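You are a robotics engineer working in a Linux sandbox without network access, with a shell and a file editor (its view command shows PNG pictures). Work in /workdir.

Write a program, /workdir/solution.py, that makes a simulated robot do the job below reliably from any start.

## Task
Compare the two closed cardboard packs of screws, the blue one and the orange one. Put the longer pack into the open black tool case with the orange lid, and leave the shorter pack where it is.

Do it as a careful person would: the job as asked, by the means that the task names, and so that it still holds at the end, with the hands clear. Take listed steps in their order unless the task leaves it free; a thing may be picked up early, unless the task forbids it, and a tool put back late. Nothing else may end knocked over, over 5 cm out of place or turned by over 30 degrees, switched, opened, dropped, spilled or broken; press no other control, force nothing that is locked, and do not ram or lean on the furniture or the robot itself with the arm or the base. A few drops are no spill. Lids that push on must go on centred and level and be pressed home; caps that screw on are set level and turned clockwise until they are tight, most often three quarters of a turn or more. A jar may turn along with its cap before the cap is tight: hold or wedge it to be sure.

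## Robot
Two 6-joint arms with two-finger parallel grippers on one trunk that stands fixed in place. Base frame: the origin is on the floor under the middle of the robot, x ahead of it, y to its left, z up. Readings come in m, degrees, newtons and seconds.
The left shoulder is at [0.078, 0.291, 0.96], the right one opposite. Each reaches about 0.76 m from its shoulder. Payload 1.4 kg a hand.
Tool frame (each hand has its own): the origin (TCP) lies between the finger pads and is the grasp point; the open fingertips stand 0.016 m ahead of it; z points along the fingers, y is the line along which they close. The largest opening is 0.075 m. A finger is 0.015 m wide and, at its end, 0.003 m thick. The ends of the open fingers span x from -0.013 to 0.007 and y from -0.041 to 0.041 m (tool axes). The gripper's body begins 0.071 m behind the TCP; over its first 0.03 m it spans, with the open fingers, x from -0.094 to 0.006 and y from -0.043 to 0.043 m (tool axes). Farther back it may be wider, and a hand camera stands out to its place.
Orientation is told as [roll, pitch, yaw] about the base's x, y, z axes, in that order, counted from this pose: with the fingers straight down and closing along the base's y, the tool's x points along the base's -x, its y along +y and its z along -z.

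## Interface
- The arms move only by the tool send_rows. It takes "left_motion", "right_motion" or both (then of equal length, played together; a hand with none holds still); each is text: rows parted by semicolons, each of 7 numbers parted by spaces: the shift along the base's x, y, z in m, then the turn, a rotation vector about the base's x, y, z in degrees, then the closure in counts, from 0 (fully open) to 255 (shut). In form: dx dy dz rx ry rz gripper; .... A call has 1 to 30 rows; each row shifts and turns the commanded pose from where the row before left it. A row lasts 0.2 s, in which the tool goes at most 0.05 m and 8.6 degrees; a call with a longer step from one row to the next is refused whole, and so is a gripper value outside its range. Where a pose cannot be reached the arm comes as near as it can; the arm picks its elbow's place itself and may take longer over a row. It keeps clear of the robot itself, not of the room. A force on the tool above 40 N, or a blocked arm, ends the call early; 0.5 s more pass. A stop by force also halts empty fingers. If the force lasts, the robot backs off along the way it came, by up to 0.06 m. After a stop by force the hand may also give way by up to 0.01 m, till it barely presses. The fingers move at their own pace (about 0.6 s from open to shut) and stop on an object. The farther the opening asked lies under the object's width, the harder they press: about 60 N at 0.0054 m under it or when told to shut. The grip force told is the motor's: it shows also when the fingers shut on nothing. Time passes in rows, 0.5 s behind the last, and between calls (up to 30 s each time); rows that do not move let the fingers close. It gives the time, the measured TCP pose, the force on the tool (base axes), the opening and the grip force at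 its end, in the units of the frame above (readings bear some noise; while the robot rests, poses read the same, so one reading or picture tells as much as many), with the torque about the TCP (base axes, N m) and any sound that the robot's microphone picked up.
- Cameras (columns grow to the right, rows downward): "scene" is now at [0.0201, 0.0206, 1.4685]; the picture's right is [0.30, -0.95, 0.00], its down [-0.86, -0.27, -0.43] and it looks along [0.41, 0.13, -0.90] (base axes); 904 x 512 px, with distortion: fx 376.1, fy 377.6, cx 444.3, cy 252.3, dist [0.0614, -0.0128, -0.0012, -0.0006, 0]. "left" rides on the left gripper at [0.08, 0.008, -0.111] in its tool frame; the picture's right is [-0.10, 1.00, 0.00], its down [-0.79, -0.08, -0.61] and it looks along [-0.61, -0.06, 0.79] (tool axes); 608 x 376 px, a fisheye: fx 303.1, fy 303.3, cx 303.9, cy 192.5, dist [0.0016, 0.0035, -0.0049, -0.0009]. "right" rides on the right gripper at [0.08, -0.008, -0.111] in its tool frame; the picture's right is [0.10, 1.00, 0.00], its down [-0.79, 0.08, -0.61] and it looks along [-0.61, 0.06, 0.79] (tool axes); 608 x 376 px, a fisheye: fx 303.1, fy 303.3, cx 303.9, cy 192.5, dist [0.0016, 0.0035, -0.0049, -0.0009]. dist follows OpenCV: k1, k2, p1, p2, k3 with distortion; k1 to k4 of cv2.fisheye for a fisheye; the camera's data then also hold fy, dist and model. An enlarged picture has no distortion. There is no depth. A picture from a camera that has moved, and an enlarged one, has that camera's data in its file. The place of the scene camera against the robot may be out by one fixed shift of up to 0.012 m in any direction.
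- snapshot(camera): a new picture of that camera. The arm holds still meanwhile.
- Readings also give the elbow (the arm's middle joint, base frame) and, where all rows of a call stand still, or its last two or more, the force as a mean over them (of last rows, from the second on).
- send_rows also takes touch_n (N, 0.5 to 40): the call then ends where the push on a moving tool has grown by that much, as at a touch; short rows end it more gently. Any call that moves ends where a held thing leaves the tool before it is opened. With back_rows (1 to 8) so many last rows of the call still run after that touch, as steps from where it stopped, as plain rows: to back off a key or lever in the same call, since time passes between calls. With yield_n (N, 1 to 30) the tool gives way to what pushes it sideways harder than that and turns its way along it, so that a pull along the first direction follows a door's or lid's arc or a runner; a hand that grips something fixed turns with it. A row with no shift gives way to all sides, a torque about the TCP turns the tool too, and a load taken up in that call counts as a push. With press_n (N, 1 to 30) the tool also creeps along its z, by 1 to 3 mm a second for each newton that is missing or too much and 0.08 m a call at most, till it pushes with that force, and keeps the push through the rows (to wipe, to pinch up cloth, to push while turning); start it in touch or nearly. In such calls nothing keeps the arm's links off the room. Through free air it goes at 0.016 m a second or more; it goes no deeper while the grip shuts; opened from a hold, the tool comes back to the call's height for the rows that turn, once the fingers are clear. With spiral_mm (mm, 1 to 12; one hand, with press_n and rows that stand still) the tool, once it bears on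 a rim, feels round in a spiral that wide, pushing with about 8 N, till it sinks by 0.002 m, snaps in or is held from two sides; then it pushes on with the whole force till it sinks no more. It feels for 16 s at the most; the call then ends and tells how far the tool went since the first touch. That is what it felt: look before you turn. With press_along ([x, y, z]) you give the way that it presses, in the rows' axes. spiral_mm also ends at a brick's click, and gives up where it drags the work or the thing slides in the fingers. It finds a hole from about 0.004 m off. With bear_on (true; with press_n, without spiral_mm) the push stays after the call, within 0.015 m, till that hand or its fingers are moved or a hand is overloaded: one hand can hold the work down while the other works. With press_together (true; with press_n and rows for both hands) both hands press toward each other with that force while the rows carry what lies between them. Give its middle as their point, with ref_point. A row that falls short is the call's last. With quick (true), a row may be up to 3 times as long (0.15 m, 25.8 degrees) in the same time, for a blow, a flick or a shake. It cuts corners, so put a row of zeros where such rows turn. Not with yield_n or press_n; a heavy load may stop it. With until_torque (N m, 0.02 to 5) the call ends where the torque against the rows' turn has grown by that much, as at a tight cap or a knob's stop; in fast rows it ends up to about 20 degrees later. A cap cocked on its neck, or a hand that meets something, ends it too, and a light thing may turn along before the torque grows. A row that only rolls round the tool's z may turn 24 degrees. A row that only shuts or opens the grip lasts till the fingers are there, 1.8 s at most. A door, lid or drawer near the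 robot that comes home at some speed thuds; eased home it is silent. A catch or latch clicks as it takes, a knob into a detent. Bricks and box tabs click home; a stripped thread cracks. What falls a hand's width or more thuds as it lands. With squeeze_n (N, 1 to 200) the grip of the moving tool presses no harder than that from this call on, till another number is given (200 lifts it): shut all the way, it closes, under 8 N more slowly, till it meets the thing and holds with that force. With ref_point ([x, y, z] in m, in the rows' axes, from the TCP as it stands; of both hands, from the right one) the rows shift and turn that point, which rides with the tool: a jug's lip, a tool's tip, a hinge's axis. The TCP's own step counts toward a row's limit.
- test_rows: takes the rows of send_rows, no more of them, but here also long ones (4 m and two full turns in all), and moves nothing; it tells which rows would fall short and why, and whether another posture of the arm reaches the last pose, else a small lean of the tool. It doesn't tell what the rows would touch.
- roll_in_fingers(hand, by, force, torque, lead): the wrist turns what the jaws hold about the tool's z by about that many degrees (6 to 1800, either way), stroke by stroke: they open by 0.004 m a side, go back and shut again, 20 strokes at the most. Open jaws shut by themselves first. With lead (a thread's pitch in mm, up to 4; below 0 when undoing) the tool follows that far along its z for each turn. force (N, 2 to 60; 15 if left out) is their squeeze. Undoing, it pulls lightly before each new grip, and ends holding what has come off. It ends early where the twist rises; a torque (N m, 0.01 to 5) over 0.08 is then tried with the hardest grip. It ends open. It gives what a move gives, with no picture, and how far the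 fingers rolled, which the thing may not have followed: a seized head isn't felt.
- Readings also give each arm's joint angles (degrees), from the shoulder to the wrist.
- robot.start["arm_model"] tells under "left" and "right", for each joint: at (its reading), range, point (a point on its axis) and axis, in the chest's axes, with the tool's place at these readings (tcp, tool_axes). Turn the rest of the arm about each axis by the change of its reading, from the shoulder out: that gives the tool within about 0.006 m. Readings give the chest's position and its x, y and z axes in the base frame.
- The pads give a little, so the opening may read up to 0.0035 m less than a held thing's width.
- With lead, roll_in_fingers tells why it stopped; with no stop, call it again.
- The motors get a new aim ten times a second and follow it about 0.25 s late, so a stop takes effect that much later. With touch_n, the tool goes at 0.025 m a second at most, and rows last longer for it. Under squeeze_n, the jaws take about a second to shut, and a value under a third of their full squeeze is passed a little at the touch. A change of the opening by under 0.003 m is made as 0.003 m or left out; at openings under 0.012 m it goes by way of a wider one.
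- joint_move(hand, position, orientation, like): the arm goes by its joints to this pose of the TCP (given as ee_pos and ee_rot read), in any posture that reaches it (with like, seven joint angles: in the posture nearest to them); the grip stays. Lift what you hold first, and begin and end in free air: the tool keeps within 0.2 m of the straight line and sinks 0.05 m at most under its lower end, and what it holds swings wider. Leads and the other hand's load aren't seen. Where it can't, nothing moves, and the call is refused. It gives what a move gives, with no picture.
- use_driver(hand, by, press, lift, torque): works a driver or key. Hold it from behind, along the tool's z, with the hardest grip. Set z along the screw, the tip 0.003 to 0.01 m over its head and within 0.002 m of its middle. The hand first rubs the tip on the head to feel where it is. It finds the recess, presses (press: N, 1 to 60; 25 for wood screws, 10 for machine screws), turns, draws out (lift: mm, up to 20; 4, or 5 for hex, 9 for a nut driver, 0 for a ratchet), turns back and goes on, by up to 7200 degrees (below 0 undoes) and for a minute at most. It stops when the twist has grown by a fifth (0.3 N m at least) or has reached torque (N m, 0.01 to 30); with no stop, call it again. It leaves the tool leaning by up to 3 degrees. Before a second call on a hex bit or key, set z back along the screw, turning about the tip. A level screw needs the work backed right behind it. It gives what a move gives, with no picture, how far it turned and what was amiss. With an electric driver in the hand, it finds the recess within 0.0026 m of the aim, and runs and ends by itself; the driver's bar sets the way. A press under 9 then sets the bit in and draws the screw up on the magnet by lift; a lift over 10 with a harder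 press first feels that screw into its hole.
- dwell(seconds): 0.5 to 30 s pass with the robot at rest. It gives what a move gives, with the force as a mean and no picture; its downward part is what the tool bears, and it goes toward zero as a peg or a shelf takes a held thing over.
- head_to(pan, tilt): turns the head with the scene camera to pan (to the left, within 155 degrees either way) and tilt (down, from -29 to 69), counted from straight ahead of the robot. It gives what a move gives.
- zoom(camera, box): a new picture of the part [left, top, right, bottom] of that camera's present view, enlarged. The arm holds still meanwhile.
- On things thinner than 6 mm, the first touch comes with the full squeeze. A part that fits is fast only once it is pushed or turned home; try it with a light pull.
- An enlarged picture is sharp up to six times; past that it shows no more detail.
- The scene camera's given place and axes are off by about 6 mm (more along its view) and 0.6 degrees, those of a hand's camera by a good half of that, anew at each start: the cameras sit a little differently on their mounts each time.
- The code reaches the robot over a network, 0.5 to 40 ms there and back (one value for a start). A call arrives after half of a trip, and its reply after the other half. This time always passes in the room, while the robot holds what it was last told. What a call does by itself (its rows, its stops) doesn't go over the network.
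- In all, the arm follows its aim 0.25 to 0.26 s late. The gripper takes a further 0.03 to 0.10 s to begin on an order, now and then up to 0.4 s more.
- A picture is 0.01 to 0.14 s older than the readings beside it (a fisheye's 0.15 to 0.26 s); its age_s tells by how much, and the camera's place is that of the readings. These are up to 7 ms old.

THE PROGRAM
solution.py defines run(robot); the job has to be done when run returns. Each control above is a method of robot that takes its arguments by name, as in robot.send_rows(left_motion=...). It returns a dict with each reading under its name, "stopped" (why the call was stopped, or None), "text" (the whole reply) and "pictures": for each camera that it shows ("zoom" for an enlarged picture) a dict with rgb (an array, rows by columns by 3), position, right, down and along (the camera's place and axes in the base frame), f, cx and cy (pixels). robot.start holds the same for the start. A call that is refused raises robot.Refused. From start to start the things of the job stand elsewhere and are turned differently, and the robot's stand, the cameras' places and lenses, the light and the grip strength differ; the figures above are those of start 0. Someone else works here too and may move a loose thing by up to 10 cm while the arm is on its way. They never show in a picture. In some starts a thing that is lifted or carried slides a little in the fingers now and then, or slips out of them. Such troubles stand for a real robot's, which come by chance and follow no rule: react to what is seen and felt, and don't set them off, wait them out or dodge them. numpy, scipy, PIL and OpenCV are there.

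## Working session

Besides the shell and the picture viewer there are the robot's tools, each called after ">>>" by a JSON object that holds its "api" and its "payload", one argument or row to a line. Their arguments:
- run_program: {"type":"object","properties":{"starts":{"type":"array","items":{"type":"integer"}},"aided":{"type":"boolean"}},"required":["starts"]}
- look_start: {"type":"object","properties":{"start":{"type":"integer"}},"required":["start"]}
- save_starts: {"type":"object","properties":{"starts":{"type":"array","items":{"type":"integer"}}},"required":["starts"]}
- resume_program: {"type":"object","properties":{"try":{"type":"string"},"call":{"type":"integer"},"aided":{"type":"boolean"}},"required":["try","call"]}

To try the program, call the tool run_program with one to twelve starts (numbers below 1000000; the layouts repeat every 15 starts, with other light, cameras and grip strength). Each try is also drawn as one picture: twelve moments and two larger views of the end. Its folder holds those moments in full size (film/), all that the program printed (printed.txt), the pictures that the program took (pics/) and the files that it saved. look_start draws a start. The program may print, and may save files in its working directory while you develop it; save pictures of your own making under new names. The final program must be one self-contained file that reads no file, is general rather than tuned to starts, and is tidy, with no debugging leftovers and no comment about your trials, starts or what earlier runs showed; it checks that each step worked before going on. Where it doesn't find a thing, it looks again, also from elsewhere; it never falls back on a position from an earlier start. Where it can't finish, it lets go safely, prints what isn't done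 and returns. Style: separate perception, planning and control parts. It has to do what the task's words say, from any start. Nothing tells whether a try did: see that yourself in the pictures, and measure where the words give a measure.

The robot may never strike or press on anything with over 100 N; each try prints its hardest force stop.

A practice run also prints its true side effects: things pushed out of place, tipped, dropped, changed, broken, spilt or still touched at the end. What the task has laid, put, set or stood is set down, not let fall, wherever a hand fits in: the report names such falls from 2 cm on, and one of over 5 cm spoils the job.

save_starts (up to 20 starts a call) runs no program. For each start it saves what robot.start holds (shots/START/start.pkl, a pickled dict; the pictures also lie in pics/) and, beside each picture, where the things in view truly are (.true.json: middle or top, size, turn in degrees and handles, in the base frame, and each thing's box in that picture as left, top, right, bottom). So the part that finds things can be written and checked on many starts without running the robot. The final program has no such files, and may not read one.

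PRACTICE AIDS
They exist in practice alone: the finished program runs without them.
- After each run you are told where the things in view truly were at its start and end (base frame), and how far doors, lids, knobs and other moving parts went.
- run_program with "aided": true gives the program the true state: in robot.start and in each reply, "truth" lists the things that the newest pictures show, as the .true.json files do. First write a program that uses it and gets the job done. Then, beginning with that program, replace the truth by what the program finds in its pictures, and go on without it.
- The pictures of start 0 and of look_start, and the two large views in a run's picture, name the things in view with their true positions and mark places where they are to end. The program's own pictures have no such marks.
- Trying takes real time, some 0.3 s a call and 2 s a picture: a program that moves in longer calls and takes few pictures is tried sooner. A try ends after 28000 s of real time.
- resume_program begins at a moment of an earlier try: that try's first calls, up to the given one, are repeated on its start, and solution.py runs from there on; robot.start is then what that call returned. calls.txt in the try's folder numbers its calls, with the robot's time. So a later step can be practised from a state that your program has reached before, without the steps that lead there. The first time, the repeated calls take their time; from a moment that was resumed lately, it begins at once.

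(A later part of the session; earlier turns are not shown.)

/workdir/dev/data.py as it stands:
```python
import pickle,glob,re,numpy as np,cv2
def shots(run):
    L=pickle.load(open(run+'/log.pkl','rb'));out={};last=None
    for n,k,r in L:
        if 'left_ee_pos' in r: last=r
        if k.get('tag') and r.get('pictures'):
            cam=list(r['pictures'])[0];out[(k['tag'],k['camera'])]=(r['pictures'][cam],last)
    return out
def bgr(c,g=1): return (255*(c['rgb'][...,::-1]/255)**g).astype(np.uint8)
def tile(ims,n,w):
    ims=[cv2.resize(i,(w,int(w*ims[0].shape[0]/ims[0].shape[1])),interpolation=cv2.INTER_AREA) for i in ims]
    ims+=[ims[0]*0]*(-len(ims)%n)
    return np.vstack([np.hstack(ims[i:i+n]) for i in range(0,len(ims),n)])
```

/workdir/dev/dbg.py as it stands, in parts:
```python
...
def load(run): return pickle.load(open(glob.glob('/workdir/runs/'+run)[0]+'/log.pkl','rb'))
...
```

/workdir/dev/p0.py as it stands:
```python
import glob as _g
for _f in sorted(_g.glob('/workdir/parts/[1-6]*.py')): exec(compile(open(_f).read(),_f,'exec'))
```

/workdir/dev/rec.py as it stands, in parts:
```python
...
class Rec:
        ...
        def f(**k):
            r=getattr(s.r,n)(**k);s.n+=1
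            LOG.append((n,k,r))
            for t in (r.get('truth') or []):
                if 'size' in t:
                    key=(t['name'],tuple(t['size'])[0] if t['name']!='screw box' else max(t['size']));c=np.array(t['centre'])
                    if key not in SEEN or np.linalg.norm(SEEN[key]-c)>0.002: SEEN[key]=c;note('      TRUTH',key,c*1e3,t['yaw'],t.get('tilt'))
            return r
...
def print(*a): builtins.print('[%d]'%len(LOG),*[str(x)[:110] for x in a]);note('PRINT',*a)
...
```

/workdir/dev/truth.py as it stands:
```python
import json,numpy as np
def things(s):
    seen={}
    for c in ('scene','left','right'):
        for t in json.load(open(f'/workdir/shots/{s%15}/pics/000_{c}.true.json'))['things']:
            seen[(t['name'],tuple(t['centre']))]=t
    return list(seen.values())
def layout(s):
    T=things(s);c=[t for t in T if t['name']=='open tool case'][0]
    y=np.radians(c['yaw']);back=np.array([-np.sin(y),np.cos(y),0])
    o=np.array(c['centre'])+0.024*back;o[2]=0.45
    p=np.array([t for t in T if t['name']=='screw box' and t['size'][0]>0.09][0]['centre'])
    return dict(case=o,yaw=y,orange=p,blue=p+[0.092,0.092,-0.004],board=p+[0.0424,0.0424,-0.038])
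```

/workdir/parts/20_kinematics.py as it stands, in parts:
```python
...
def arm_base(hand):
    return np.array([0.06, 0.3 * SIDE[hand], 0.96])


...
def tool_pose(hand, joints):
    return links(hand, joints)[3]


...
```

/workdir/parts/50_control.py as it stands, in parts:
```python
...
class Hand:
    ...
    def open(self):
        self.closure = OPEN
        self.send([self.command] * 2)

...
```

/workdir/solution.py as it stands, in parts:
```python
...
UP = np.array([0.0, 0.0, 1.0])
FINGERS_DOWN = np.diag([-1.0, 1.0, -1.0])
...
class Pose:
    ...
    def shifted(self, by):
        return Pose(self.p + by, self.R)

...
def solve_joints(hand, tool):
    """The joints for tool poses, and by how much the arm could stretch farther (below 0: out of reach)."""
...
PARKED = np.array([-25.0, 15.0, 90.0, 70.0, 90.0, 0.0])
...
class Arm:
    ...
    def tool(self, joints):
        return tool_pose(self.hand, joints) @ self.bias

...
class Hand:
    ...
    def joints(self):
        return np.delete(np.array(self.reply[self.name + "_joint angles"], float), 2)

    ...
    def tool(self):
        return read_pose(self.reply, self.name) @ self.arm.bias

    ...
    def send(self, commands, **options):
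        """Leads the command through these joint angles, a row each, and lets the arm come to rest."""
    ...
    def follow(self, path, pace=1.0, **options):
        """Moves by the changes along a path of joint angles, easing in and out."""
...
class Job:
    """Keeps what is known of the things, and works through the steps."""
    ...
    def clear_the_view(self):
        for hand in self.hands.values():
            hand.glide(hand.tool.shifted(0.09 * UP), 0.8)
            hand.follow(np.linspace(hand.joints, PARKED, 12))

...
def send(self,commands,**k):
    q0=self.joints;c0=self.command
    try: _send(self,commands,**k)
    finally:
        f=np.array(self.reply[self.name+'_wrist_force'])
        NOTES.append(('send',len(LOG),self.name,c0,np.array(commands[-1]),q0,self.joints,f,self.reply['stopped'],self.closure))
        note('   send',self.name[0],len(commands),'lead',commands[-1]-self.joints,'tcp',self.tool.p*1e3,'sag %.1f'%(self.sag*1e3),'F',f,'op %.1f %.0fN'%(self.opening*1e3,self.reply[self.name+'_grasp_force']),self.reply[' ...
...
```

```bash
cd /workdir; grep -v "plan_route" runs/011_start4/debug.txt | cut -c1-260 | sed -n 12,52p;echo; grep -v "plan_route" runs/011_start8/debug.txt | cut -c1-150 | grep -v "TRUTH ('screw box', 0.101" | sed -n '/^\[9[0-9]\]/,$p'
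```

```text
[10] PRINT Lengths: blue 84 mm, orange 101 mm
[10] choose_plan 2.3s left case=True margin 14.0 grip [ 9.5 -0.  13.5] tilt 44 goal [627.6 199.  495.8] yaw 134 lean 13
[11]       TRUTH ('raw-edged shelf', 0.24) [431. 332. 459.] 45.0 0
[11]    send l 14 lead [-0.3  0.7 -0.2 -0.5 -0.7 -0.1] tcp [323.9 359.3 596.7] sag -1.6 F [1.2 0.3 2. ] op 74.9 0N  
[12] register 0.7s shift [-7.1  9.5  5.6] twist [-0.4  1.5 -0.2] case [711.8 123.3 454.5] -49.6 support ['105 0.74', '102 0.97', '98 1.00']
[12] locate_pack 0.0s [387.1 294.  499. ] yaw 135.1 lean 0.2 size [101.3  60.5  57.4] moved [-0.2  0.4  0.4]
[12] choose_plan 2.0s left case=True margin 14.0 grip [11.2 -0.  13.7] tilt 29 goal [618.8 212.1 494.6] yaw 131 lean 6
[13]    send l 4 lead [-0.2  0.8 -0.7  0.9 -0.  -0.1] tcp [361.9 321.6 567.4] sag -4.5 F [-0.3  1.   2.9] op 74.9 0N  
[14] register 0.8s shift [ 2.5 -2.7 -1.3] twist [0.7 0.4 0.3] case [714.2 121.2 453.1] -49.6 support ['69 0.54', '120 0.95', '123 1.00']
[14] locate_pack 0.0s [389.9 290.1 497.7] yaw 135.1 lean 0.2 size [101.3  60.5  57.4] moved [ 0.  -0.1 -0.1]
[15]    send l 3 lead [ 0.2  0.2 -0.1  0.6  0.1  0.1] tcp [360.4 320.5 560.8] sag -1.5 F [-0.7  1.1  1.8] op 74.9 0N  
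[16]    send l 3 lead [ 0.3 -0.4  0.1  0.2  0.2  0.2] tcp [357.6 318.5 560.8] sag 1.5 F [ 0.   0.9 -1.8] op 74.9 0N  
[17]    send l 3 lead [ 0.3 -0.7 -0.1 -0.   0.   0.3] tcp [356.9 318.1 562.3] sag 3.1 F [-0.8  0.9 -4.1] op 74.9 0N  
[18]    send l 3 lead [ 0.1 -0.9 -0.1 -0.2 -0.1  0.2] tcp [359.1 317.2 562.4] sag 4.5 F [-0.1  0.4 -3.6] op 74.9 0N  
[19]    send l 7 lead [ 0.4  0.8 -0.3 -0.4  0.1  0.5] tcp [381.3 311.  546.3] sag -4.0 F [-1.5  0.6  4. ] op 74.9 0N  
[20] register 0.6s shift [ 0.2 -0.4 -0.4] twist [0.2 0.1 0.1] case [714.2 120.7 452.6] -49.6 support ['73 0.52', '135 0.95', '131 1.00']
[20] locate_pack 0.0s [389.7 289.8 497.7] yaw 135.2 lean 0.1 size [101.3  60.5  57.4] moved [-0.   0.1  0. ]
[21]    send l 4 lead [ 0.7  2.2 -0.3 -0.5  0.4  0.4] tcp [380.6 310.7 544.7] sag -11.0 F [-0.7  3.5 12.2] op 74.9 0N  
[22]    send l 3 lead [ 1.1  3.3 -0.5  0.1  0.5 -0.1] tcp [380.  310.5 543.8] sag -16.9 F [-1.9  5.2 20.2] op 74.9 0N  
[23]    send l 3 lead [ 1.3  4.3 -0.6  0.8  0.7 -0.5] tcp [379.6 310.3 543.1] sag -22.0 F [-2.7  5.9 24.8] op 74.6 0N  
[24]       TRUTH ('screw box', 0.101) [374. 274. 508.] -45.0 35
[24]    send l 3 lead [-0.3  2.6 -0.5  0.4  3.4 -1.5] tcp [358.4 289.2 530.9] sag -14.7 F [-1.   0.8 13.3] op 75.1 0N  
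[25]    send l 8 lead [ 0.6  7.1 -6.2 -1.5  8.1 -0.8] tcp [361.  286.9 532.8] sag -0.1 F [-0.4  0.3  2.9] op 74.9 0N stopped in row 5 (left hand): the force on the tool changed by as much as was asked; the commanded pose now lies on the row's line, as far alon
[25] PRINT Setback: the left arm stopped in row 5 (left hand): the force on the tool changed by as much as was asked; the commanded pose now lies on the row's line, as far along as the tool got
[26]    send l 2 lead [0. 0. 0. 0. 0. 0.] tcp [361.  286.9 532.8] sag -0.1 F [0.7 1.3 2.3] op 74.9 0N  
[27]       TRUTH ('screw box', 0.101) [381. 283. 497.] -39.0 0
[27]    send l 4 lead [ 0.  -1.1  0.5  0.8 -1.5  0.6] tcp [360.5 291.4 547.1] sag 5.6 F [ 0.7  1.3 -4.1] op 74.9 0N  
[28]    send l 4 lead [-0.2 -1.3  0.2  0.5 -1.7  0.5] tcp [356.  285.8 571. ] sag 7.2 F [-0.6 -0.1 -3.1] op 74.9 0N  
[29]    send l 14 lead [-0.1 -0.8 -1.2  0.3 -0.2  0.8] tcp [343.3 427.8 963.3] sag 9.1 F [ 1.6 -1.5 -1.8] op 74.9 0N  
[31] find_case 0.2s [718.7 116.2 447.2] -50.1
[33] locate_pack 2.9s [381.9 274.9 502.7] yaw -39.2 lean 1.6 size [101.3  60.5  57.4] moved [-12.1  -8.4   8.8]
[33] choose_plan 1.8s left case=True margin 14.0 grip [-0.1  0.  12.4] tilt 14 goal [627.1 196.2 499.9] yaw -48 lean 18
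[34]    send l 12 lead [-0.1  0.4 -0.  -0.1 -1.3  0.2] tcp [369.3 294.5 648.5] sag -2.1 F [0.1 0.4 1.8] op 74.9 0N  
[35] register 0.6s shift [-1.   6.3 -5.8] twist [ 1.1  0.7 -0.4] case [717.7 120.1 443.6] -49.5 support ['60 0.98', '87 0.92', '71 0.99']
[35] locate_pack 0.0s [380.9 282.3 493.6] yaw -39.0 lean 1.5 size [101.3  60.5  57.4] moved [-0.1 -0.1 -1.3]
[35] choose_plan 2.0s left case=True margin 14.0 grip [ 0.   0.  13.4] tilt 17 goal [626.6 203.3 492.1] yaw -47 lean 15
[36]    send l 5 lead [-0.3  0.1 -0.1 -0.  -1.2  0.3] tcp [364.1 290.5 563.2] sag -0.3 F [-0.4 -0.4  2.5] op 74.9 0N  
[37] register 0.6s shift [-1.1  0.5  2.9] twist [-0.3 -0.2 -0.3] case [716.  120.4 447. ] -49.5 support ['49 0.92', '117 0.94', '130 0.98']
[37] locate_pack 0.0s [381.  283.7 495.5] yaw -39.0 lean 1.2 size [101.3  60.5  57.4] moved [-0.  -0.1 -0.1]
[38]    send l 3 lead [-0.6 -0.6 -0.2  0.8 -1.1  0.4] tcp [365.1 291.3 563.2] sag 3.0 F [-1.  -0.6 -0.5] op 74.9 0N  
[39]    send l 3 lead [-0.4 -1.3  0.1 -0.1 -1.   0.4] tcp [361.4 293.9 563.3] sag 6.2 F [-0.5 -1.2 -2.2] op 74.9 0N  

[90] held_pack 0.1s grip [-0.5  0.6 15.2] -> [-6.2 -0.1 20.4] turned 5.1
[90] register 0.1s shift [-1.1  0.6  2.6] twist [-0.1 -0.1  0.3] case [ 714.5 -102.6  445.6] 53.3 support ['29 0.93', '17 0.71']
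[90] plan_spot 0.7s right case=True margin 12.2 grip [-6.2 -0.1 20.4] tilt 41 goal [ 628.5 -191.6  488.6] yaw 49 lean 8
[92]    send r 38 lead [-0.1 -0.5 -1.6 -2.5 -0.8 -0.6] tcp [ 623.5 -195.2  671.5] sag 18.5 F [ 0.2  0.8 -2.7] op 57.2 43N  
[93]    send r 4 lead [-0.2 -1.1 -1.2 -2.9 -0.8 -0.2] tcp [ 622.4 -194.5  654.5] sag 22.3 F [-2.9 -0.1 -2.6] op 57.2 43N  
[94]    send r 3 lead [-0.1 -1.7 -0.7 -3.3 -0.6 -0.2] tcp [ 622.7 -194.4  655. ] sag 25.8 F [-1.7 -0.2 -3.8] op 57.2 43N  
[95] held_pack 0.1s grip [-6.2 -0.1 20.4] -> [ 0.1  0.7 14.1] turned 4.9
[95] register 0.2s None
[95] PRINT Setback: the case is not where it was
[95] plan_spot 0.6s right case=True margin 8.4 grip [ 0.1  0.7 14.1] tilt 36 goal [ 620.4 -196.1  484.4] yaw 50 lean 6
[96]    send r 3 lead [-0.  -1.5  0.1 -3.8 -0.4 -0.5] tcp [ 622.8 -194.1  652.1] sag 21.0 F [ 0.5  0.4 -3.1] op 57.2 43N  
[97]    send r 3 lead [ 0.  -1.2 -0.4 -3.3 -0.5 -0.5] tcp [ 619.  -194.4  648.1] sag 19.9 F [ 2.4 -0.3 -3.3] op 57.2 43N  
[98]    send r 7 lead [-0.1 -1.3 -0.5 -3.4 -0.4 -0.4] tcp [ 617.1 -194.4  596.8] sag 21.4 F [-3.3  0.  -0.7] op 57.2 43N  
[99]    send r 5 lead [-0.1 -1.5 -0.4 -3.7 -0.2 -0.3] tcp [ 617.3 -194.6  566.7] sag 23.1 F [-7.2 -1.5  0.6] op 57.2 43N  
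[100]    send r 5 lead [ 0.  -1.2 -1.  -3.1 -0.1 -0.3] tcp [ 619.4 -194.8  544.2] sag 22.4 F [-5.3  0.  -0.5] op 57.2 43N  
[101]    send r 4 lead [ 0.1 -1.1 -1.  -3.3 -0.1 -0.3] tcp [ 618.2 -194.8  526.1] sag 22.5 F [-8.  -1.5 -0.3] op 57.2 43N  
[102]    send r 4 lead [-0.  -1.9  0.6 -4.  -0.1 -0.5] tcp [ 621.1 -194.1  515.1] sag 21.9 F [-4.6 -0.1 -0.9] op 57.2 43N  
[103]    send r 4 lead [ 0.1 -1.6  0.3 -4.1 -0.1 -0.5] tcp [ 620.2 -194.7  510. ] sag 22.0 F [-2.6 -0.8 -1.3] op 57.2 43N  
[104]    send r 4 lead [ 0.1 -2.7  2.  -4.8 -0.1 -0.5] tcp [ 620.3 -194.6  503.2] sag 23.7 F [ 2.2 -0.4 -5.4] op 57.2 43N  
[105]    send r 5 lead [-0.  -1.9  1.5 -4.4 -0.1 -0.5] tcp [ 624.4 -193.6  503.3] sag 18.6 F [ 1.6  1.2 -6.7] op 57.2 44N  
[106]    send r 3 lead [ 0.1 -0.6  1.7 -2.4  0.1 -0.5] tcp [ 641.7 -190.9  517.3] sag 0.5 F [-3.6 -1.3  4.3] op 57.2 42N  
[107]    send r 4 lead [ 0.  -0.6 -3.4  0.4  0.2  0. ] tcp [ 617.6 -194.   493.5] sag 24.1 F [ 6.   0.6 -8.5] op 57.2 43N  
[108]    send r 7 lead [-0.1 -1.5  3.9 -2.9  0.3  0. ] tcp [ 617.7 -192.3  495.7] sag -1.9 F [-4.5 -1.   3.9] op 57.2 42N  
[109]    send r 2 lead [-0.1 -2.5  3.7 -2.6  0.3  0. ] tcp [ 609.6 -193.4  485.4] sag 8.4 F [ 2.   0.9 -1.7] op 75.0 0N  
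[110]    send r 2 lead [-0.1 -2.5  3.7 -2.6  0.3  0. ] tcp [ 609.5 -193.4  485.3] sag 8.5 F [ 1.1  0.2 -0.7] op 75.0 0N  
[111]       TRUTH ('open tool case', 0.4) [ 718. -122.  515.] 51.0 0
[111]    send r 6 lead [-0.1  1.4 -0.3  2.7  0.2  0.2] tcp [ 634.1 -189.6  531.1] sag -16.4 F [-8.8 -1.5  5.8] op 75.0 0N  
[112]       TRUTH ('open tool case', 0.4) [ 715. -123.  515.] 50.0 0
[112]    send r 4 lead [-0.2 -1.2  0.1  0.1  0.2  0.5] tcp [ 583.4 -197.   511.2] sag 9.2 F [-3.9  0.5 -0.4] op 75.0 0N  
[113]    send r 10 lead [ 0.  -1.2  0.6 -0.1  0.3  0.1] tcp [ 611.5 -194.5  621.4] sag 8.8 F [ 4.7  0.5 -4.3] op 75.0 0N  
[114]    send r 16 lead [-0.2  0.  -0.6  0.6  0.5  0.2] tcp [ 346.6 -432.   967.8] sag 2.4 F [ 3.8 -0.4  1.7] op 75.0 0N  
[116] find_case 0.2s [ 702.6 -106.1  425.4] 51.8
[118] locate_pack 2.7s None
[118] plan_view 0.1s [ 573.  -222.6  654.2]
[119]    send r 14 lead [ 0.2  0.4  0.4 -0.2 -0.2  0.1] tcp [ 577.9 -227.6  660.2] sag -4.3 F [-0.7 -0.9  1.5] op 75.0 0N  
[120] register 0.2s shift [-3.4  1.  -0.9] twist [ 0.1 -1.5  1.5] case [ 700.4 -105.5  425.4] 51.8 support ['121 0.74', '0 0.00', '96 0.49']
[120] locate_pack 1.4s [ 587.2 -202.   482. ] yaw 50.0 lean 4.1 size [103.9  61.1  59.4] moved [-29.  -11.7  18. ]
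[121]    send r 14 lead [-0.1 -0.7  0.1  0.8  0.4 -0.3] tcp [ 352.1 -432.2  959.1] sag 3.7 F [ 4.3 -0.9  0.7] op 75.0 0N  
[121] PRINT Done: the orange pack is the longer one and lies in the case.
```

```bash
cd /workdir; grep -n "joint_move" dev/*.py | head -5; cat > dev/fric.py <<'E'
exec(open('/workdir/dev/dbg.py').read())
np.set_printoptions(precision=2)
rows=[[] for _ in range(6)]
for run in sorted(glob.glob('/workdir/runs/01[01]_*')):
    s,L,N=load(run.split('/')[-1]);S=[n for n in N if n[0]=='send']
    per=[[] for _ in range(6)]
    for a,b in zip(S,S[1:]):
        if a[2]!=b[2] or a[8] or b[8] or a[9]!=b[9] or min(a[6][2],b[6][2])<32: continue
        if max(np.abs(b[7]).max(),np.abs(a[7]).max())>11: continue
        if np.linalg.norm(tool_pose(b[2],b[6]).p-tool_pose(b[2],b[5]).p)>0.07: continue
        da,db=a[6]-a[5],b[6]-b[5];la,lb=a[4]-a[6],b[4]-b[6]
        for j in range(6):
            if 0.35<abs(da[j])<25 and abs(db[j])>0.35 and da[j]*db[j]<0:
                w=(lb[j]-la[j])/2*np.sign(db[j]);T=tool_pose(b[2],b[6]).p-arm_base(b[2])
                rows[j].append((w,np.hypot(*T[:2]),b[9]>0,abs(da[j]),abs(db[j])));per[j].append(w)
    print(run[-12:],[ '%.2f(%d)'%(np.median(p),len(p)) if p else '-' for p in per])
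for j in range(6):
    r=np.array(rows[j]);print(j,len(r),'pct',np.percentile(r[:,0],[10,25,50,75,90]))
    for name,m in(('near',r[:,1]<0.42),('far',r[:,1]>=0.42),('loaded',r[:,2]>0),('small',np.minimum(r[:,3],r[:,4])<1),('big',np.minimum(r[:,3],r[:,4])>2)):
        if m.any(): print('    ',name,m.sum(),np.percentile(r[m,0],[25,50,75]))
E
python dev/fric.py
```

```text
dev/explore1.py:6:    r=call(robot,'joint_move',hand=h,position=[float(x) for x in p],orientation=[float(x) for x in R2rpy(R)],like=[float(x) for x in q7(q)])
dev/explore2.py:6:    r=call(robot,'joint_move',hand=h,position=[float(x) for x in p],orientation=[float(x) for x in R2rpy(R)],like=[float(x) for x in q7(q)])
dev/explore3.py:3:    return robot.joint_move(hand=h,position=[float(x) for x in p],orientation=[float(x) for x in R2rpy(R)],like=[float(x) for x in q7(q)])
dev/explore4.py:43:    return robot.joint_move(hand=h,position=[float(x) for x in p],orientation=[float(x) for x in R2rpy(R)],like=[float(x) for x in q7(q)])
/010_start14 ['0.05(1)', '0.86(2)', '0.34(3)', '0.25(2)', '-', '0.19(1)']
s/010_start3 ['-', '-', '0.32(1)', '0.18(1)', '-', '0.13(1)']
s/011_start0 ['-', '-', '0.23(7)', '0.03(4)', '0.46(1)', '0.32(3)']
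s/011_start1 ['-', '-', '-0.07(1)', '-0.08(1)', '0.17(1)', '-']
s/011_start2 ['-', '-0.05(1)', '-', '0.33(1)', '0.27(2)', '-']
s/011_start4 ['0.05(1)', '0.74(1)', '-', '-0.04(3)', '0.10(1)', '-0.07(1)']
s/011_start5 ['-', '-', '-0.08(1)', '0.23(2)', '-', '-']
s/011_start6 ['-', '0.77(1)', '0.07(2)', '0.02(2)', '-', '-']
s/011_start7 ['0.14(1)', '-0.01(1)', '-', '0.15(1)', '0.36(1)', '-']
s/011_start8 ['-', '-0.31(1)', '0.06(5)', '-0.22(3)', '0.17(3)', '0.24(5)']
0 3 pct [0.05 0.05 0.05 0.1  0.12]
     near 2 [0.05 0.05 0.05]
     far 1 [0.14 0.14 0.14]
     loaded 1 [0.14 0.14 0.14]
     small 1 [0.14 0.14 0.14]
     big 1 [0.05 0.05 0.05]
1 7 pct [-0.16 -0.03  0.57  0.75  0.92]
     near 3 [0.65 0.74 0.75]
     far 4 [-0.12 -0.03  0.28]
     loaded 4 [-0.12 -0.03  0.28]
     small 4 [0.42 0.65 0.75]
     big 1 [-0.31 -0.31 -0.31]
2 20 pct [-0.07  0.04  0.19  0.31  0.43]
     near 6 [-0.02  0.15  0.22]
     far 14 [0.05 0.22 0.33]
     loaded 12 [0.04 0.1  0.31]
     small 9 [0.01 0.08 0.23]
     big 5 [0.2  0.3  0.31]
3 20 pct [-0.14 -0.05  0.04  0.19  0.33]
     near 5 [-0.02  0.04  0.2 ]
     far 15 [-0.06  0.04  0.18]
     loaded 10 [-0.03  0.13  0.28]
     small 12 [-0.03  0.03  0.23]
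     big 1 [-1.3 -1.3 -1.3]
4 9 pct [0.09 0.1  0.17 0.39 0.46]
     near 3 [0.14 0.17 0.32]
     far 6 [0.12 0.27 0.38]
     loaded 2 [0.14 0.22 0.29]
     small 5 [0.17 0.17 0.36]
     big 2 [0.41 0.43 0.45]
5 11 pct [0.13 0.18 0.21 0.32 0.33]
     near 4 [0.08 0.16 0.24]
     far 7 [0.2  0.24 0.32]
     small 6 [0.15 0.19 0.29]
     big 3 [0.23 0.24 0.29]
```

```bash
cd /workdir; cat > dev/exp6.py <<'E'

import pickle
def run(robot):
    rng=np.random.default_rng(1);out=[]
    job=Job(robot);job.clear_the_view()
    for name in ('left','right'):
        h=job.hands[name]
        def jm(q):
            T=tool_pose(name,q)
            h.reply=robot.joint_move(hand=name,position=[float(x) for x in T.p],orientation=[float(x) for x in Rotation.from_matrix(T.R@FINGERS_DOWN).as_euler('xyz',degrees=True)],like=[float(x) for x in np.insert(q,2,0)])
            out.append((name,'jm',h.command.copy(),q.copy(),h.joints));h.command=q.copy()
        jm(PARKED)
        for base in ([-30,85,85,-25,90,0],[-45,85,55,10,80,20]):
            base=np.array(base,float) if name=='right' else np.array(base,float)*[-0.1,1,1,1,1,1]+[0,-22,0,15,0,0]
            h.follow(np.linspace(h.command,base,12))
            for i in range(30):
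                d=rng.choice([0.4,0.8,1.5,3],6)*rng.choice([-1,1],6)
                d=np.where(np.abs(h.command+d-base)>4,-d,d)
                c0,q0=h.command.copy(),h.joints
                h.follow(np.linspace(c0,c0+d,6),0.3)
                out.append((name,'step',c0,h.command.copy(),q0,h.joints))
        if name=='right':
            for e in (40,32,28,25,23,21,19,17,15,19,23,28):
                q=base+np.array([0,-0.49,1,-0.51,0,0])*(e-base[2])
                h.send(list(np.linspace(h.command,q,6)[1:]))
                print(e,np.round(h.command-h.joints,1),np.round((h.tool.p-tool_pose(name,q).p)*1e3,1))
        h.follow(np.linspace(h.command,PARKED,12))
    pickle.dump(out,open('exp.pkl','wb'))
E
cat parts/*.py dev/exp6.py > solution.py; python - <<'E'
exec(open('/workdir/dev/dbg.py').read())
for b in ([-30,85,85,-25,90,0],[-45,85,55,10,80,20]):
    b=np.array(b,float);print(tool_pose('right',b).p,tool_pose('left',b*[-0.1,1,1,1,1,1]+[0,-22,0,15,0,0]).p)
E
```

```text
[ 0.481 -0.543  0.53 ] [0.623 0.27  0.696]
[ 0.493 -0.671  0.61 ] [0.663 0.209 0.805]
```

```bash
cd /workdir; sed -i 's/(\[-30,85,85,-25,90,0\],\[-45,85,55,10,80,20\])/([-30,75,95,-15,90,0],[-25,80,55,20,80,20])/; s/+\[0,-22,0,15,0,0\]/+[0,-8,0,8,0,0]/' dev/exp6.py; cat parts/*.py dev/exp6.py > solution.py; python - <<'E'
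exec(open('/workdir/dev/dbg.py').read())
for b in ([-30,75,95,-15,90,0],[-25,80,55,20,80,20]):
    b=np.array(b,float);print(tool_pose('right',b).p,tool_pose('left',b*[-0.1,1,1,1,1,1]+[0,-8,0,8,0,0]).p)
E
```

```text
[ 0.44  -0.519  0.561] [0.517 0.276 0.612]
[ 0.584 -0.496  0.644] [0.622 0.232 0.711]
```

>>> {"api": "run_program", "payload": {
  "starts": [1],
  "aided": true
}}

```text
start 1: the program ran to its end; ended at 279 s after 144 calls; force stops 0; side effects: none; picture: runs/012_start1/film.png
truly, at the start (base frame, m): screw box middle [0.326, 0.211, 0.497], turned -45.0 degrees; open tool case middle [0.644, 0.022, 0.515], turned 149.0 degrees; open tool case lid middle [0.557, -0.136, 0.686], turned to 100.0 degrees (shut 0.0, open 100.0); screw box middle [0.418, 0.303, 0.493], turned -45.0 degrees; open tool case right catch middle [0.6, 0.199, 0.54], turned to 100.0 degrees (shut 0.0, open 100.0); raw-edged shelf middle [0.368, 0.254, 0.459], turned 45.0 degrees
truly, at the end (base frame, m): screw box middle [0.326, 0.211, 0.497], turned -45.0 degrees; open tool case middle [0.644, 0.022, 0.515], turned 149.0 degrees
truly, parts that move: open tool case lid turns from 0 (shut) to 100 (open) degrees: 100 at the start, 100 to 100 on the way, 100 at the end; open tool case right catch turns from 0 (shut) to 100 (open) degrees: 100 at the start, 100 to 100 on the way, 100 at the end; open tool case left catch turns from 0 (shut) to 100 (open) degrees: 100 at the start, 100 to 100 on the way, 100 at the end
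40 [ 0.2  1.1 -0.9  0.3 -0.6  0.2] [ 1.1 -5.2  6.7]
32 [ 0.1  1.1 -0.7  0.3 -0.6  0.1] [ 2.1 -4.4  6.8]
28 [ 0.1  1.1 -1.2  0.8 -0.6  0. ] [ 2.  -3.6  6. ]
25 [ 0.1 -0.2  1.7 -0.9 -0.6  0. ] [ 2.3 -4.   5.1]
23 [ 0.1  0.5 -0.6  0.2 -0.6  0. ] [ 0.  -2.5  1.8]
21 [ 0.1  0.4 -0.1 -0.3 -0.6  0. ] [-0.7 -2.3  2. ]
19 [ 0.1  1.3 -2.1  0.8 -0.6  0. ] [-1.1 -2.   1.9]
17 [ 0.1  2.3 -4.2  1.8 -0.6  0. ] [-1.5 -1.8  1.9]
15 [ 0.1  3.3 -6.2  2.8 -0.6  0. ] [-1.7 -1.6  1.9]
19 [ 0.   0.9 -2.   0.8 -0.6  0. ] [-2.4 -1.3 -1.1]
23 [ 0.   1.4 -2.3  1.4 -0.6  0. ] [ 0.4 -2.5  2. ]
28 [ 0.   1.5 -2.6  1.4 -0.6  0. ] [-0.4 -2.   2.9]
```

```bash
cd /workdir; python - <<'E'
exec(open('/workdir/dev/dbg.py').read())
np.set_printoptions(precision=2)
O=pickle.load(open('runs/012_start1/exp.pkl','rb'))
for o in O:
    if o[1]=='jm': print(o[0],'believed cmd',o[2],'q',o[4])
for h in('left','right'):
  S=[o for o in O if o[0]==h and o[1]=='step']
  for part in (S[:30],S[30:]):
    c0,c1,q0,q1=(np.array([o[k] for o in part]) for k in(2,3,4,5))
    dq=q1-q0;lead=c1-q1;dc=c1-c0
    print(h,c1.mean(0).round(0))
    for j in range(6):
        up=dq[:,j]>0.15;dn=dq[:,j]<-0.15
        b=(lead[up,j].mean()+lead[dn,j].mean())/2;w=(lead[up,j].mean()-lead[dn,j].mean())/2
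        pred=np.clip(q0[:,j],c1[:,j]-b-w,c1[:,j]-b+w)
        # regression on all command directions
        A=np.column_stack([np.ones(30),np.sign(dq)*(np.abs(dq)>0.15)]);m=up|dn;co=np.linalg.lstsq(A[m],lead[m,j],rcond=None)[0]
        print('  j',j,'b %.2f w %.2f'%(b,w),'sd up %.2f dn %.2f'%(lead[up,j].std(),lead[dn,j].std()),'backlash err %.2f'%(pred-q1[:,j]).std(),'keep-lead err %.2f'%(dc[:,j]-dq[:,j]).std(),'reg',co[1:],'res %.2f'%(A[m]@co-lead[m,j]).std())
S=[o for o in O if o[0]=='left' and o[1]=='step'][:14]
for o in S: print('dc',(o[3]-o[2]),'dq',o[5]-o[4],'lead',o[3]-o[5])
E
```

```text
left believed cmd [-25.1   14.25  89.29  70.46  90.1    0.  ] q [-24.9  14.8  89.9  69.9  90.   -0.3]
right believed cmd [-24.8   14.65  89.99  70.16  90.     0.2 ] q [-24.9  15.   89.9  70.1  90.1   0.2]
left [ 3. 67. 95. -7. 91.  0.]
  j 0 b 0.02 w 0.15 sd up 0.08 dn 0.07 backlash err 0.07 keep-lead err 0.26 reg [ 0.14  0.03  0.01  0.    0.01 -0.01] res 0.07
  j 1 b -0.10 w 0.80 sd up 0.13 dn 0.13 backlash err 0.12 keep-lead err 0.95 reg [-0.01  0.79  0.02 -0.04  0.1   0.03] res 0.11
  j 2 b -0.13 w 0.13 sd up 0.20 dn 0.21 backlash err 0.20 keep-lead err 0.36 reg [ 0.08 -0.06  0.13  0.03 -0.02  0.01] res 0.19
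  j 3 b -0.02 w 0.22 sd up 0.30 dn 0.28 backlash err 0.27 keep-lead err 0.46 reg [-0.06  0.01  0.14  0.17 -0.   -0.06] res 0.24
  j 4 b -0.02 w 0.26 sd up 0.17 dn 0.17 backlash err 0.14 keep-lead err 0.43 reg [ 0.01 -0.06  0.01 -0.04  0.27  0.02] res 0.16
  j 5 b 0.01 w 0.30 sd up 0.11 dn 0.12 backlash err 0.12 keep-lead err 0.53 reg [-0.02  0.03  0.04  0.03  0.02  0.32] res 0.10
left [ 3. 72. 54. 28. 81. 20.]
  j 0 b 0.03 w 0.20 sd up 0.09 dn 0.07 backlash err 0.08 keep-lead err 0.24 reg [ 0.2   0.02  0.01 -0.03  0.01 -0.04] res 0.07
  j 1 b 0.04 w 0.52 sd up 0.56 dn 0.67 backlash err 0.30 keep-lead err 0.93 reg [-0.02  0.52  0.08  0.15 -0.19 -0.2 ] res 0.50
  j 2 b -0.24 w 0.05 sd up 0.41 dn 0.50 backlash err 0.44 keep-lead err 0.67 reg [-0.07  0.08  0.07 -0.16  0.07 -0.04] res 0.42
  j 3 b 0.01 w 0.21 sd up 0.42 dn 0.32 backlash err 0.35 keep-lead err 0.62 reg [ 0.1  -0.12 -0.06  0.2  -0.12 -0.12] res 0.33
  j 4 b -0.05 w 0.30 sd up 0.14 dn 0.15 backlash err 0.14 keep-lead err 0.40 reg [ 0.05 -0.01  0.   -0.01  0.29 -0.07] res 0.13
  j 5 b 0.01 w 0.34 sd up 0.18 dn 0.12 backlash err 0.13 keep-lead err 0.48 reg [ 0.02 -0.01  0.    0.04 -0.07  0.35] res 0.13
right [-29.  75.  94. -16.  90.  -1.]
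  j 0 b 0.03 w 0.18 sd up 0.11 dn 0.11 backlash err 0.10 keep-lead err 0.30 reg [0.19 0.02 0.   0.02 0.02 0.01] res 0.10
  j 1 b -0.03 w 0.81 sd up 0.13 dn 0.10 backlash err 0.11 keep-lead err 0.84 reg [ 0.    0.82 -0.04 -0.04  0.01 -0.  ] res 0.10
  j 2 b -0.26 w 0.25 sd up 0.16 dn 0.21 backlash err 0.17 keep-lead err 0.44 reg [ 0.06 -0.06  0.24 -0.   -0.01 -0.04] res 0.16
  j 3 b 0.07 w 0.20 sd up 0.19 dn 0.25 backlash err 0.22 keep-lead err 0.49 reg [-0.    0.06  0.04  0.21  0.02  0.02] res 0.21
  j 4 b 0.02 w 0.28 sd up 0.15 dn 0.11 backlash err 0.12 keep-lead err 0.39 reg [-0.02  0.02 -0.   -0.01  0.29 -0.  ] res 0.13
  j 5 b -0.01 w 0.23 sd up 0.17 dn 0.14 backlash err 0.15 keep-lead err 0.37 reg [-0.06 -0.01  0.01 -0.   -0.04  0.2 ] res 0.14
right [-25.  80.  55.  20.  81.  20.]
  j 0 b 0.01 w 0.21 sd up 0.10 dn 0.07 backlash err 0.08 keep-lead err 0.34 reg [ 0.19  0.02  0.   -0.03  0.01 -0.04] res 0.07
  j 1 b -0.12 w 0.63 sd up 0.55 dn 0.34 backlash err 0.28 keep-lead err 0.99 reg [-0.09  0.62  0.22  0.1   0.11 -0.1 ] res 0.35
  j 2 b -0.04 w 0.02 sd up 0.25 dn 0.36 backlash err 0.32 keep-lead err 0.43 reg [ 0.04 -0.01  0.01  0.03  0.09  0.04] res 0.30
  j 3 b -0.03 w 0.20 sd up 0.31 dn 0.26 backlash err 0.28 keep-lead err 0.52 reg [-0.04 -0.06  0.15  0.21 -0.07 -0.  ] res 0.22
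  j 4 b 0.00 w 0.33 sd up 0.14 dn 0.19 backlash err 0.14 keep-lead err 0.51 reg [ 0.02  0.   -0.06 -0.01  0.33 -0.  ] res 0.15
  j 5 b -0.02 w 0.23 sd up 0.16 dn 0.15 backlash err 0.15 keep-lead err 0.42 reg [ 0.    0.03  0.06 -0.01  0.05  0.22] res 0.14
dc [ 0.8  1.5 -3.  -3.   0.4 -0.4] dq [ 1.   1.4 -2.5 -2.8  0.4 -0.1] lead [ 0.1  0.8 -0.6 -0.4  0.2 -0.2]
dc [-0.8 -3.   0.8  0.8  1.5  1.5] dq [-0.5 -1.4  0.   0.5  1.5  0.9] lead [-0.2 -0.8  0.2 -0.1  0.2  0.4]
dc [-3.  -0.8  0.8  3.  -0.4 -0.8] dq [-3.1 -0.7  1.   2.5 -0.1  0. ] lead [-0.1 -0.9  0.   0.4 -0.1 -0.4]
dc [ 3.  -0.4 -1.5 -0.8 -0.4  3. ] dq [ 2.9 -0.4 -1.4  0.  -0.3  2.2] lead [ 0.  -0.9 -0.1 -0.4 -0.2  0.4]
dc [ 1.5  3.   0.4 -1.5 -0.8 -1.5] dq [ 1.3  1.5  0.1 -1.4 -0.7 -0.6] lead [ 0.2  0.6  0.2 -0.5 -0.3 -0.5]
dc [-0.8  1.5 -0.8  0.4  0.8  1.5] dq [-0.5  1.4 -0.2 -0.1  0.1  0.6] lead [-0.1  0.7 -0.4  0.   0.4  0.4]
dc [-0.8 -0.4  1.5  1.5 -3.  -0.8] dq [-0.7  0.   1.   1.2 -2.2 -0.2] lead [-0.2  0.3  0.1  0.3 -0.4 -0.2]
dc [ 0.4  1.5  3.   0.8  0.8 -3. ] dq [ 0.1  1.2  3.1  0.9  0.3 -3. ] lead [ 0.1  0.6  0.   0.2  0.1 -0.2]
dc [ 0.4  0.4  1.5 -3.   0.4  1.5] dq [ 0.3  0.4  1.1 -2.1  0.1  0.8] lead [ 0.2  0.6  0.4 -0.7  0.4  0.5]
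dc [ 0.8  0.4  0.8  0.4 -0.4 -3. ] dq [ 0.7  0.3  1.1 -0.4  0.  -2.4] lead [ 0.3  0.7  0.1  0.1 -0.  -0.1]
dc [-1.5 -0.8 -3.   0.4  3.  -1.5] dq [-1.   0.1 -2.9  0.7  2.9 -1.2] lead [-0.2 -0.2  0.  -0.2  0.1 -0.4]
dc [ 0.8  0.4  1.5 -1.5 -3.   3. ] dq [ 0.5  0.   1.2 -1.2 -2.4  2.4] lead [ 0.1  0.2  0.3 -0.5 -0.5  0.2]
dc [ 0.8 -3.  -3.   0.8 -1.5  1.5] dq [ 0.7 -1.7 -2.7  0.4 -1.8  1.5] lead [ 0.2 -1.1  0.  -0.1 -0.2  0.2]
dc [-3.  -3.   0.8  3.   0.4 -1.5] dq [-2.6 -3.5  1.   2.5  0.2 -1.1] lead [-0.2 -0.6 -0.2  0.4  0.  -0.2]
```

```bash
cd /workdir; cat > dev/exp7.py <<'E'

def run(robot):
    job=Job(robot);job.clear_the_view();name='right';h=job.hands[name]
    def jm(q):
        T=tool_pose(name,q)
        h.reply=robot.joint_move(hand=name,position=[float(x) for x in T.p],orientation=[float(x) for x in Rotation.from_matrix(T.R@FINGERS_DOWN).as_euler('xyz',degrees=True)],like=[float(x) for x in np.insert(q,2,0)])
        h.command=q.copy()
    jm(PARKED)
    for q0 in ([-15,100.75,35.02,10.06,109,37],[-15,108.3,32,-8.6,72,-22]):
        q0=np.array(q0,float);jm(PARKED);h.follow(np.linspace(h.command,q0,12));T=tool_pose(name,q0)
        for i in range(8):
            T=T.shifted(-0.005*UP)
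            h.reply=robot.send_rows(right_motion='0 0 -0.002 0 0 0 0;0 0 -0.002 0 0 0 0;0 0 -0.001 0 0 0 0;0 0 0 0 0 0 0;0 0 0 0 0 0 0')
            q,sl=solve_joints(name,T)
            print('%.1f'%(sl*1e3),q[1:4].round(1),h.joints[1:4],((h.tool.p-T.p)*1e3).round(0),h.reply['right_wrist_force'],str(h.reply['stopped'])[:60],h.reply['text'].split('\n')[1][:80] if 'left_ee' not in h.reply['text'].split('\n')[1] else '')
        h.reply=robot.dwell(seconds=2);print(h.joints[1:4])
        robot.send_rows(right_motion='0 0 0.04 0 0 0 0;0 0 0.04 0 0 0 0;0 0 0.04 0 0 0 0')
E
cat parts/*.py dev/exp7.py > solution.py
```

```text
(no output)
```

>>> {"api": "run_program", "payload": {
  "starts": [4],
  "aided": true
}}

```text
start 4: the program ran to its end; ended at 50 s after 29 calls; force stops 0; side effects: none; picture: runs/013_start4/film.png
truly, at the start (base frame, m): screw box middle [0.389, 0.29, 0.497], turned -45.0 degrees; open tool case middle [0.697, 0.106, 0.515], turned -50.0 degrees; screw box middle [0.481, 0.382, 0.493], turned -45.0 degrees; open tool case left catch middle [0.515, 0.119, 0.54], turned to 100.0 degrees (shut 0.0, open 100.0); raw-edged shelf middle [0.431, 0.332, 0.459], turned 45.0 degrees
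truly, at the end (base frame, m): screw box middle [0.389, 0.29, 0.497], turned -45.0 degrees; open tool case middle [0.697, 0.106, 0.515], turned -50.0 degrees; open tool case right catch middle [0.682, -0.076, 0.54], turned to 100.0 degrees (shut 0.0, open 100.0)
truly, parts that move: open tool case left catch turns from 0 (shut) to 100 (open) degrees: 100 at the start, 100 to 100 on the way, 100 at the end; open tool case right catch turns from 0 (shut) to 100 (open) degrees: 100 at the start, 100 to 100 on the way, 100 at the end
7.0 [102.4  32.7  10.7] [101.4  33.6   9.9] [ 4. -4.  6.] [-6.7, 2.2, 5.2] None 
5.2 [104.3  30.   11.6] [103.6  30.3  10.8] [ 5. -3.  6.] [-1.3, -0.4, 0.8] None 
3.3 [106.4  26.6  12.8] [104.8  29.3  11. ] [ 2. -2.  4.] [1.8, -1.1, -0.9] None 
1.3 [109.2  21.9  14.7] [107.4  25.4  12.8] [-0. -1.  2.] [-7.9, 1.6, 5.0] None 
-0.7 [111.2  19.   15.7] [112.1  16.8  16.9] [-0. -1.  2.] [0.3, -0.1, 0.3] None 
-2.7 [111.7  19.   15.2] [112.4  16.4  16.9] [0. 0. 6.] [0.6, -0.6, 0.0] None 
-4.8 [112.2  19.   14.7] [113.2  15.6  16.5] [ 0. -0.  9.] [0.1, -0.8, 0.1] None 
-6.9 [112.7  19.   14.2] [113.2  15.7  16.5] [-0. -0. 13.] [0.9, -0.9, 0.7] None 
[113.2  15.7  16.5]
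4.2 [110.5  28.4  -7.3] [109.7  29.   -7.8] [ 4. -5.  6.] [-7.2, 1.5, 5.0] None 
1.9 [113.4  23.5  -5.3] [112.6  23.9  -5.6] [ 5. -5.  7.] [-8.2, 1.4, 6.8] None 
-0.5 [116.1  19.   -3.4] [114.3  14.7  -1. ] [ 26. -10.  42.] [1.2, -0.7, 4.7] None 
-2.9 [116.6  19.   -3.9] [115.6  14.7  -0.7] [16. -8. 32.] [2.3, -0.9, 4.5] None 
-5.4 [117.1  19.   -4.4] [117.5  14.3  -1.1] [ 6. -5. 21.] [0.9, -1.0, 1.9] None 
-7.9 [117.6  19.   -4.9] [117.5  14.3  -1.1] [ 6. -5. 25.] [1.4, -0.3, 2.3] None 
-10.4 [118.   19.   -5.3] [111.9  21.   -6.6] [ 28. -10.  62.] [-12.0, 2.6, 16.3] None 
-13.0 [118.5  19.   -5.8] [111.9  21.   -6.3] [27. -9. 66.] [-12.6, 2.2, 16.8] None 
[111.9  20.5  -6.3]
```

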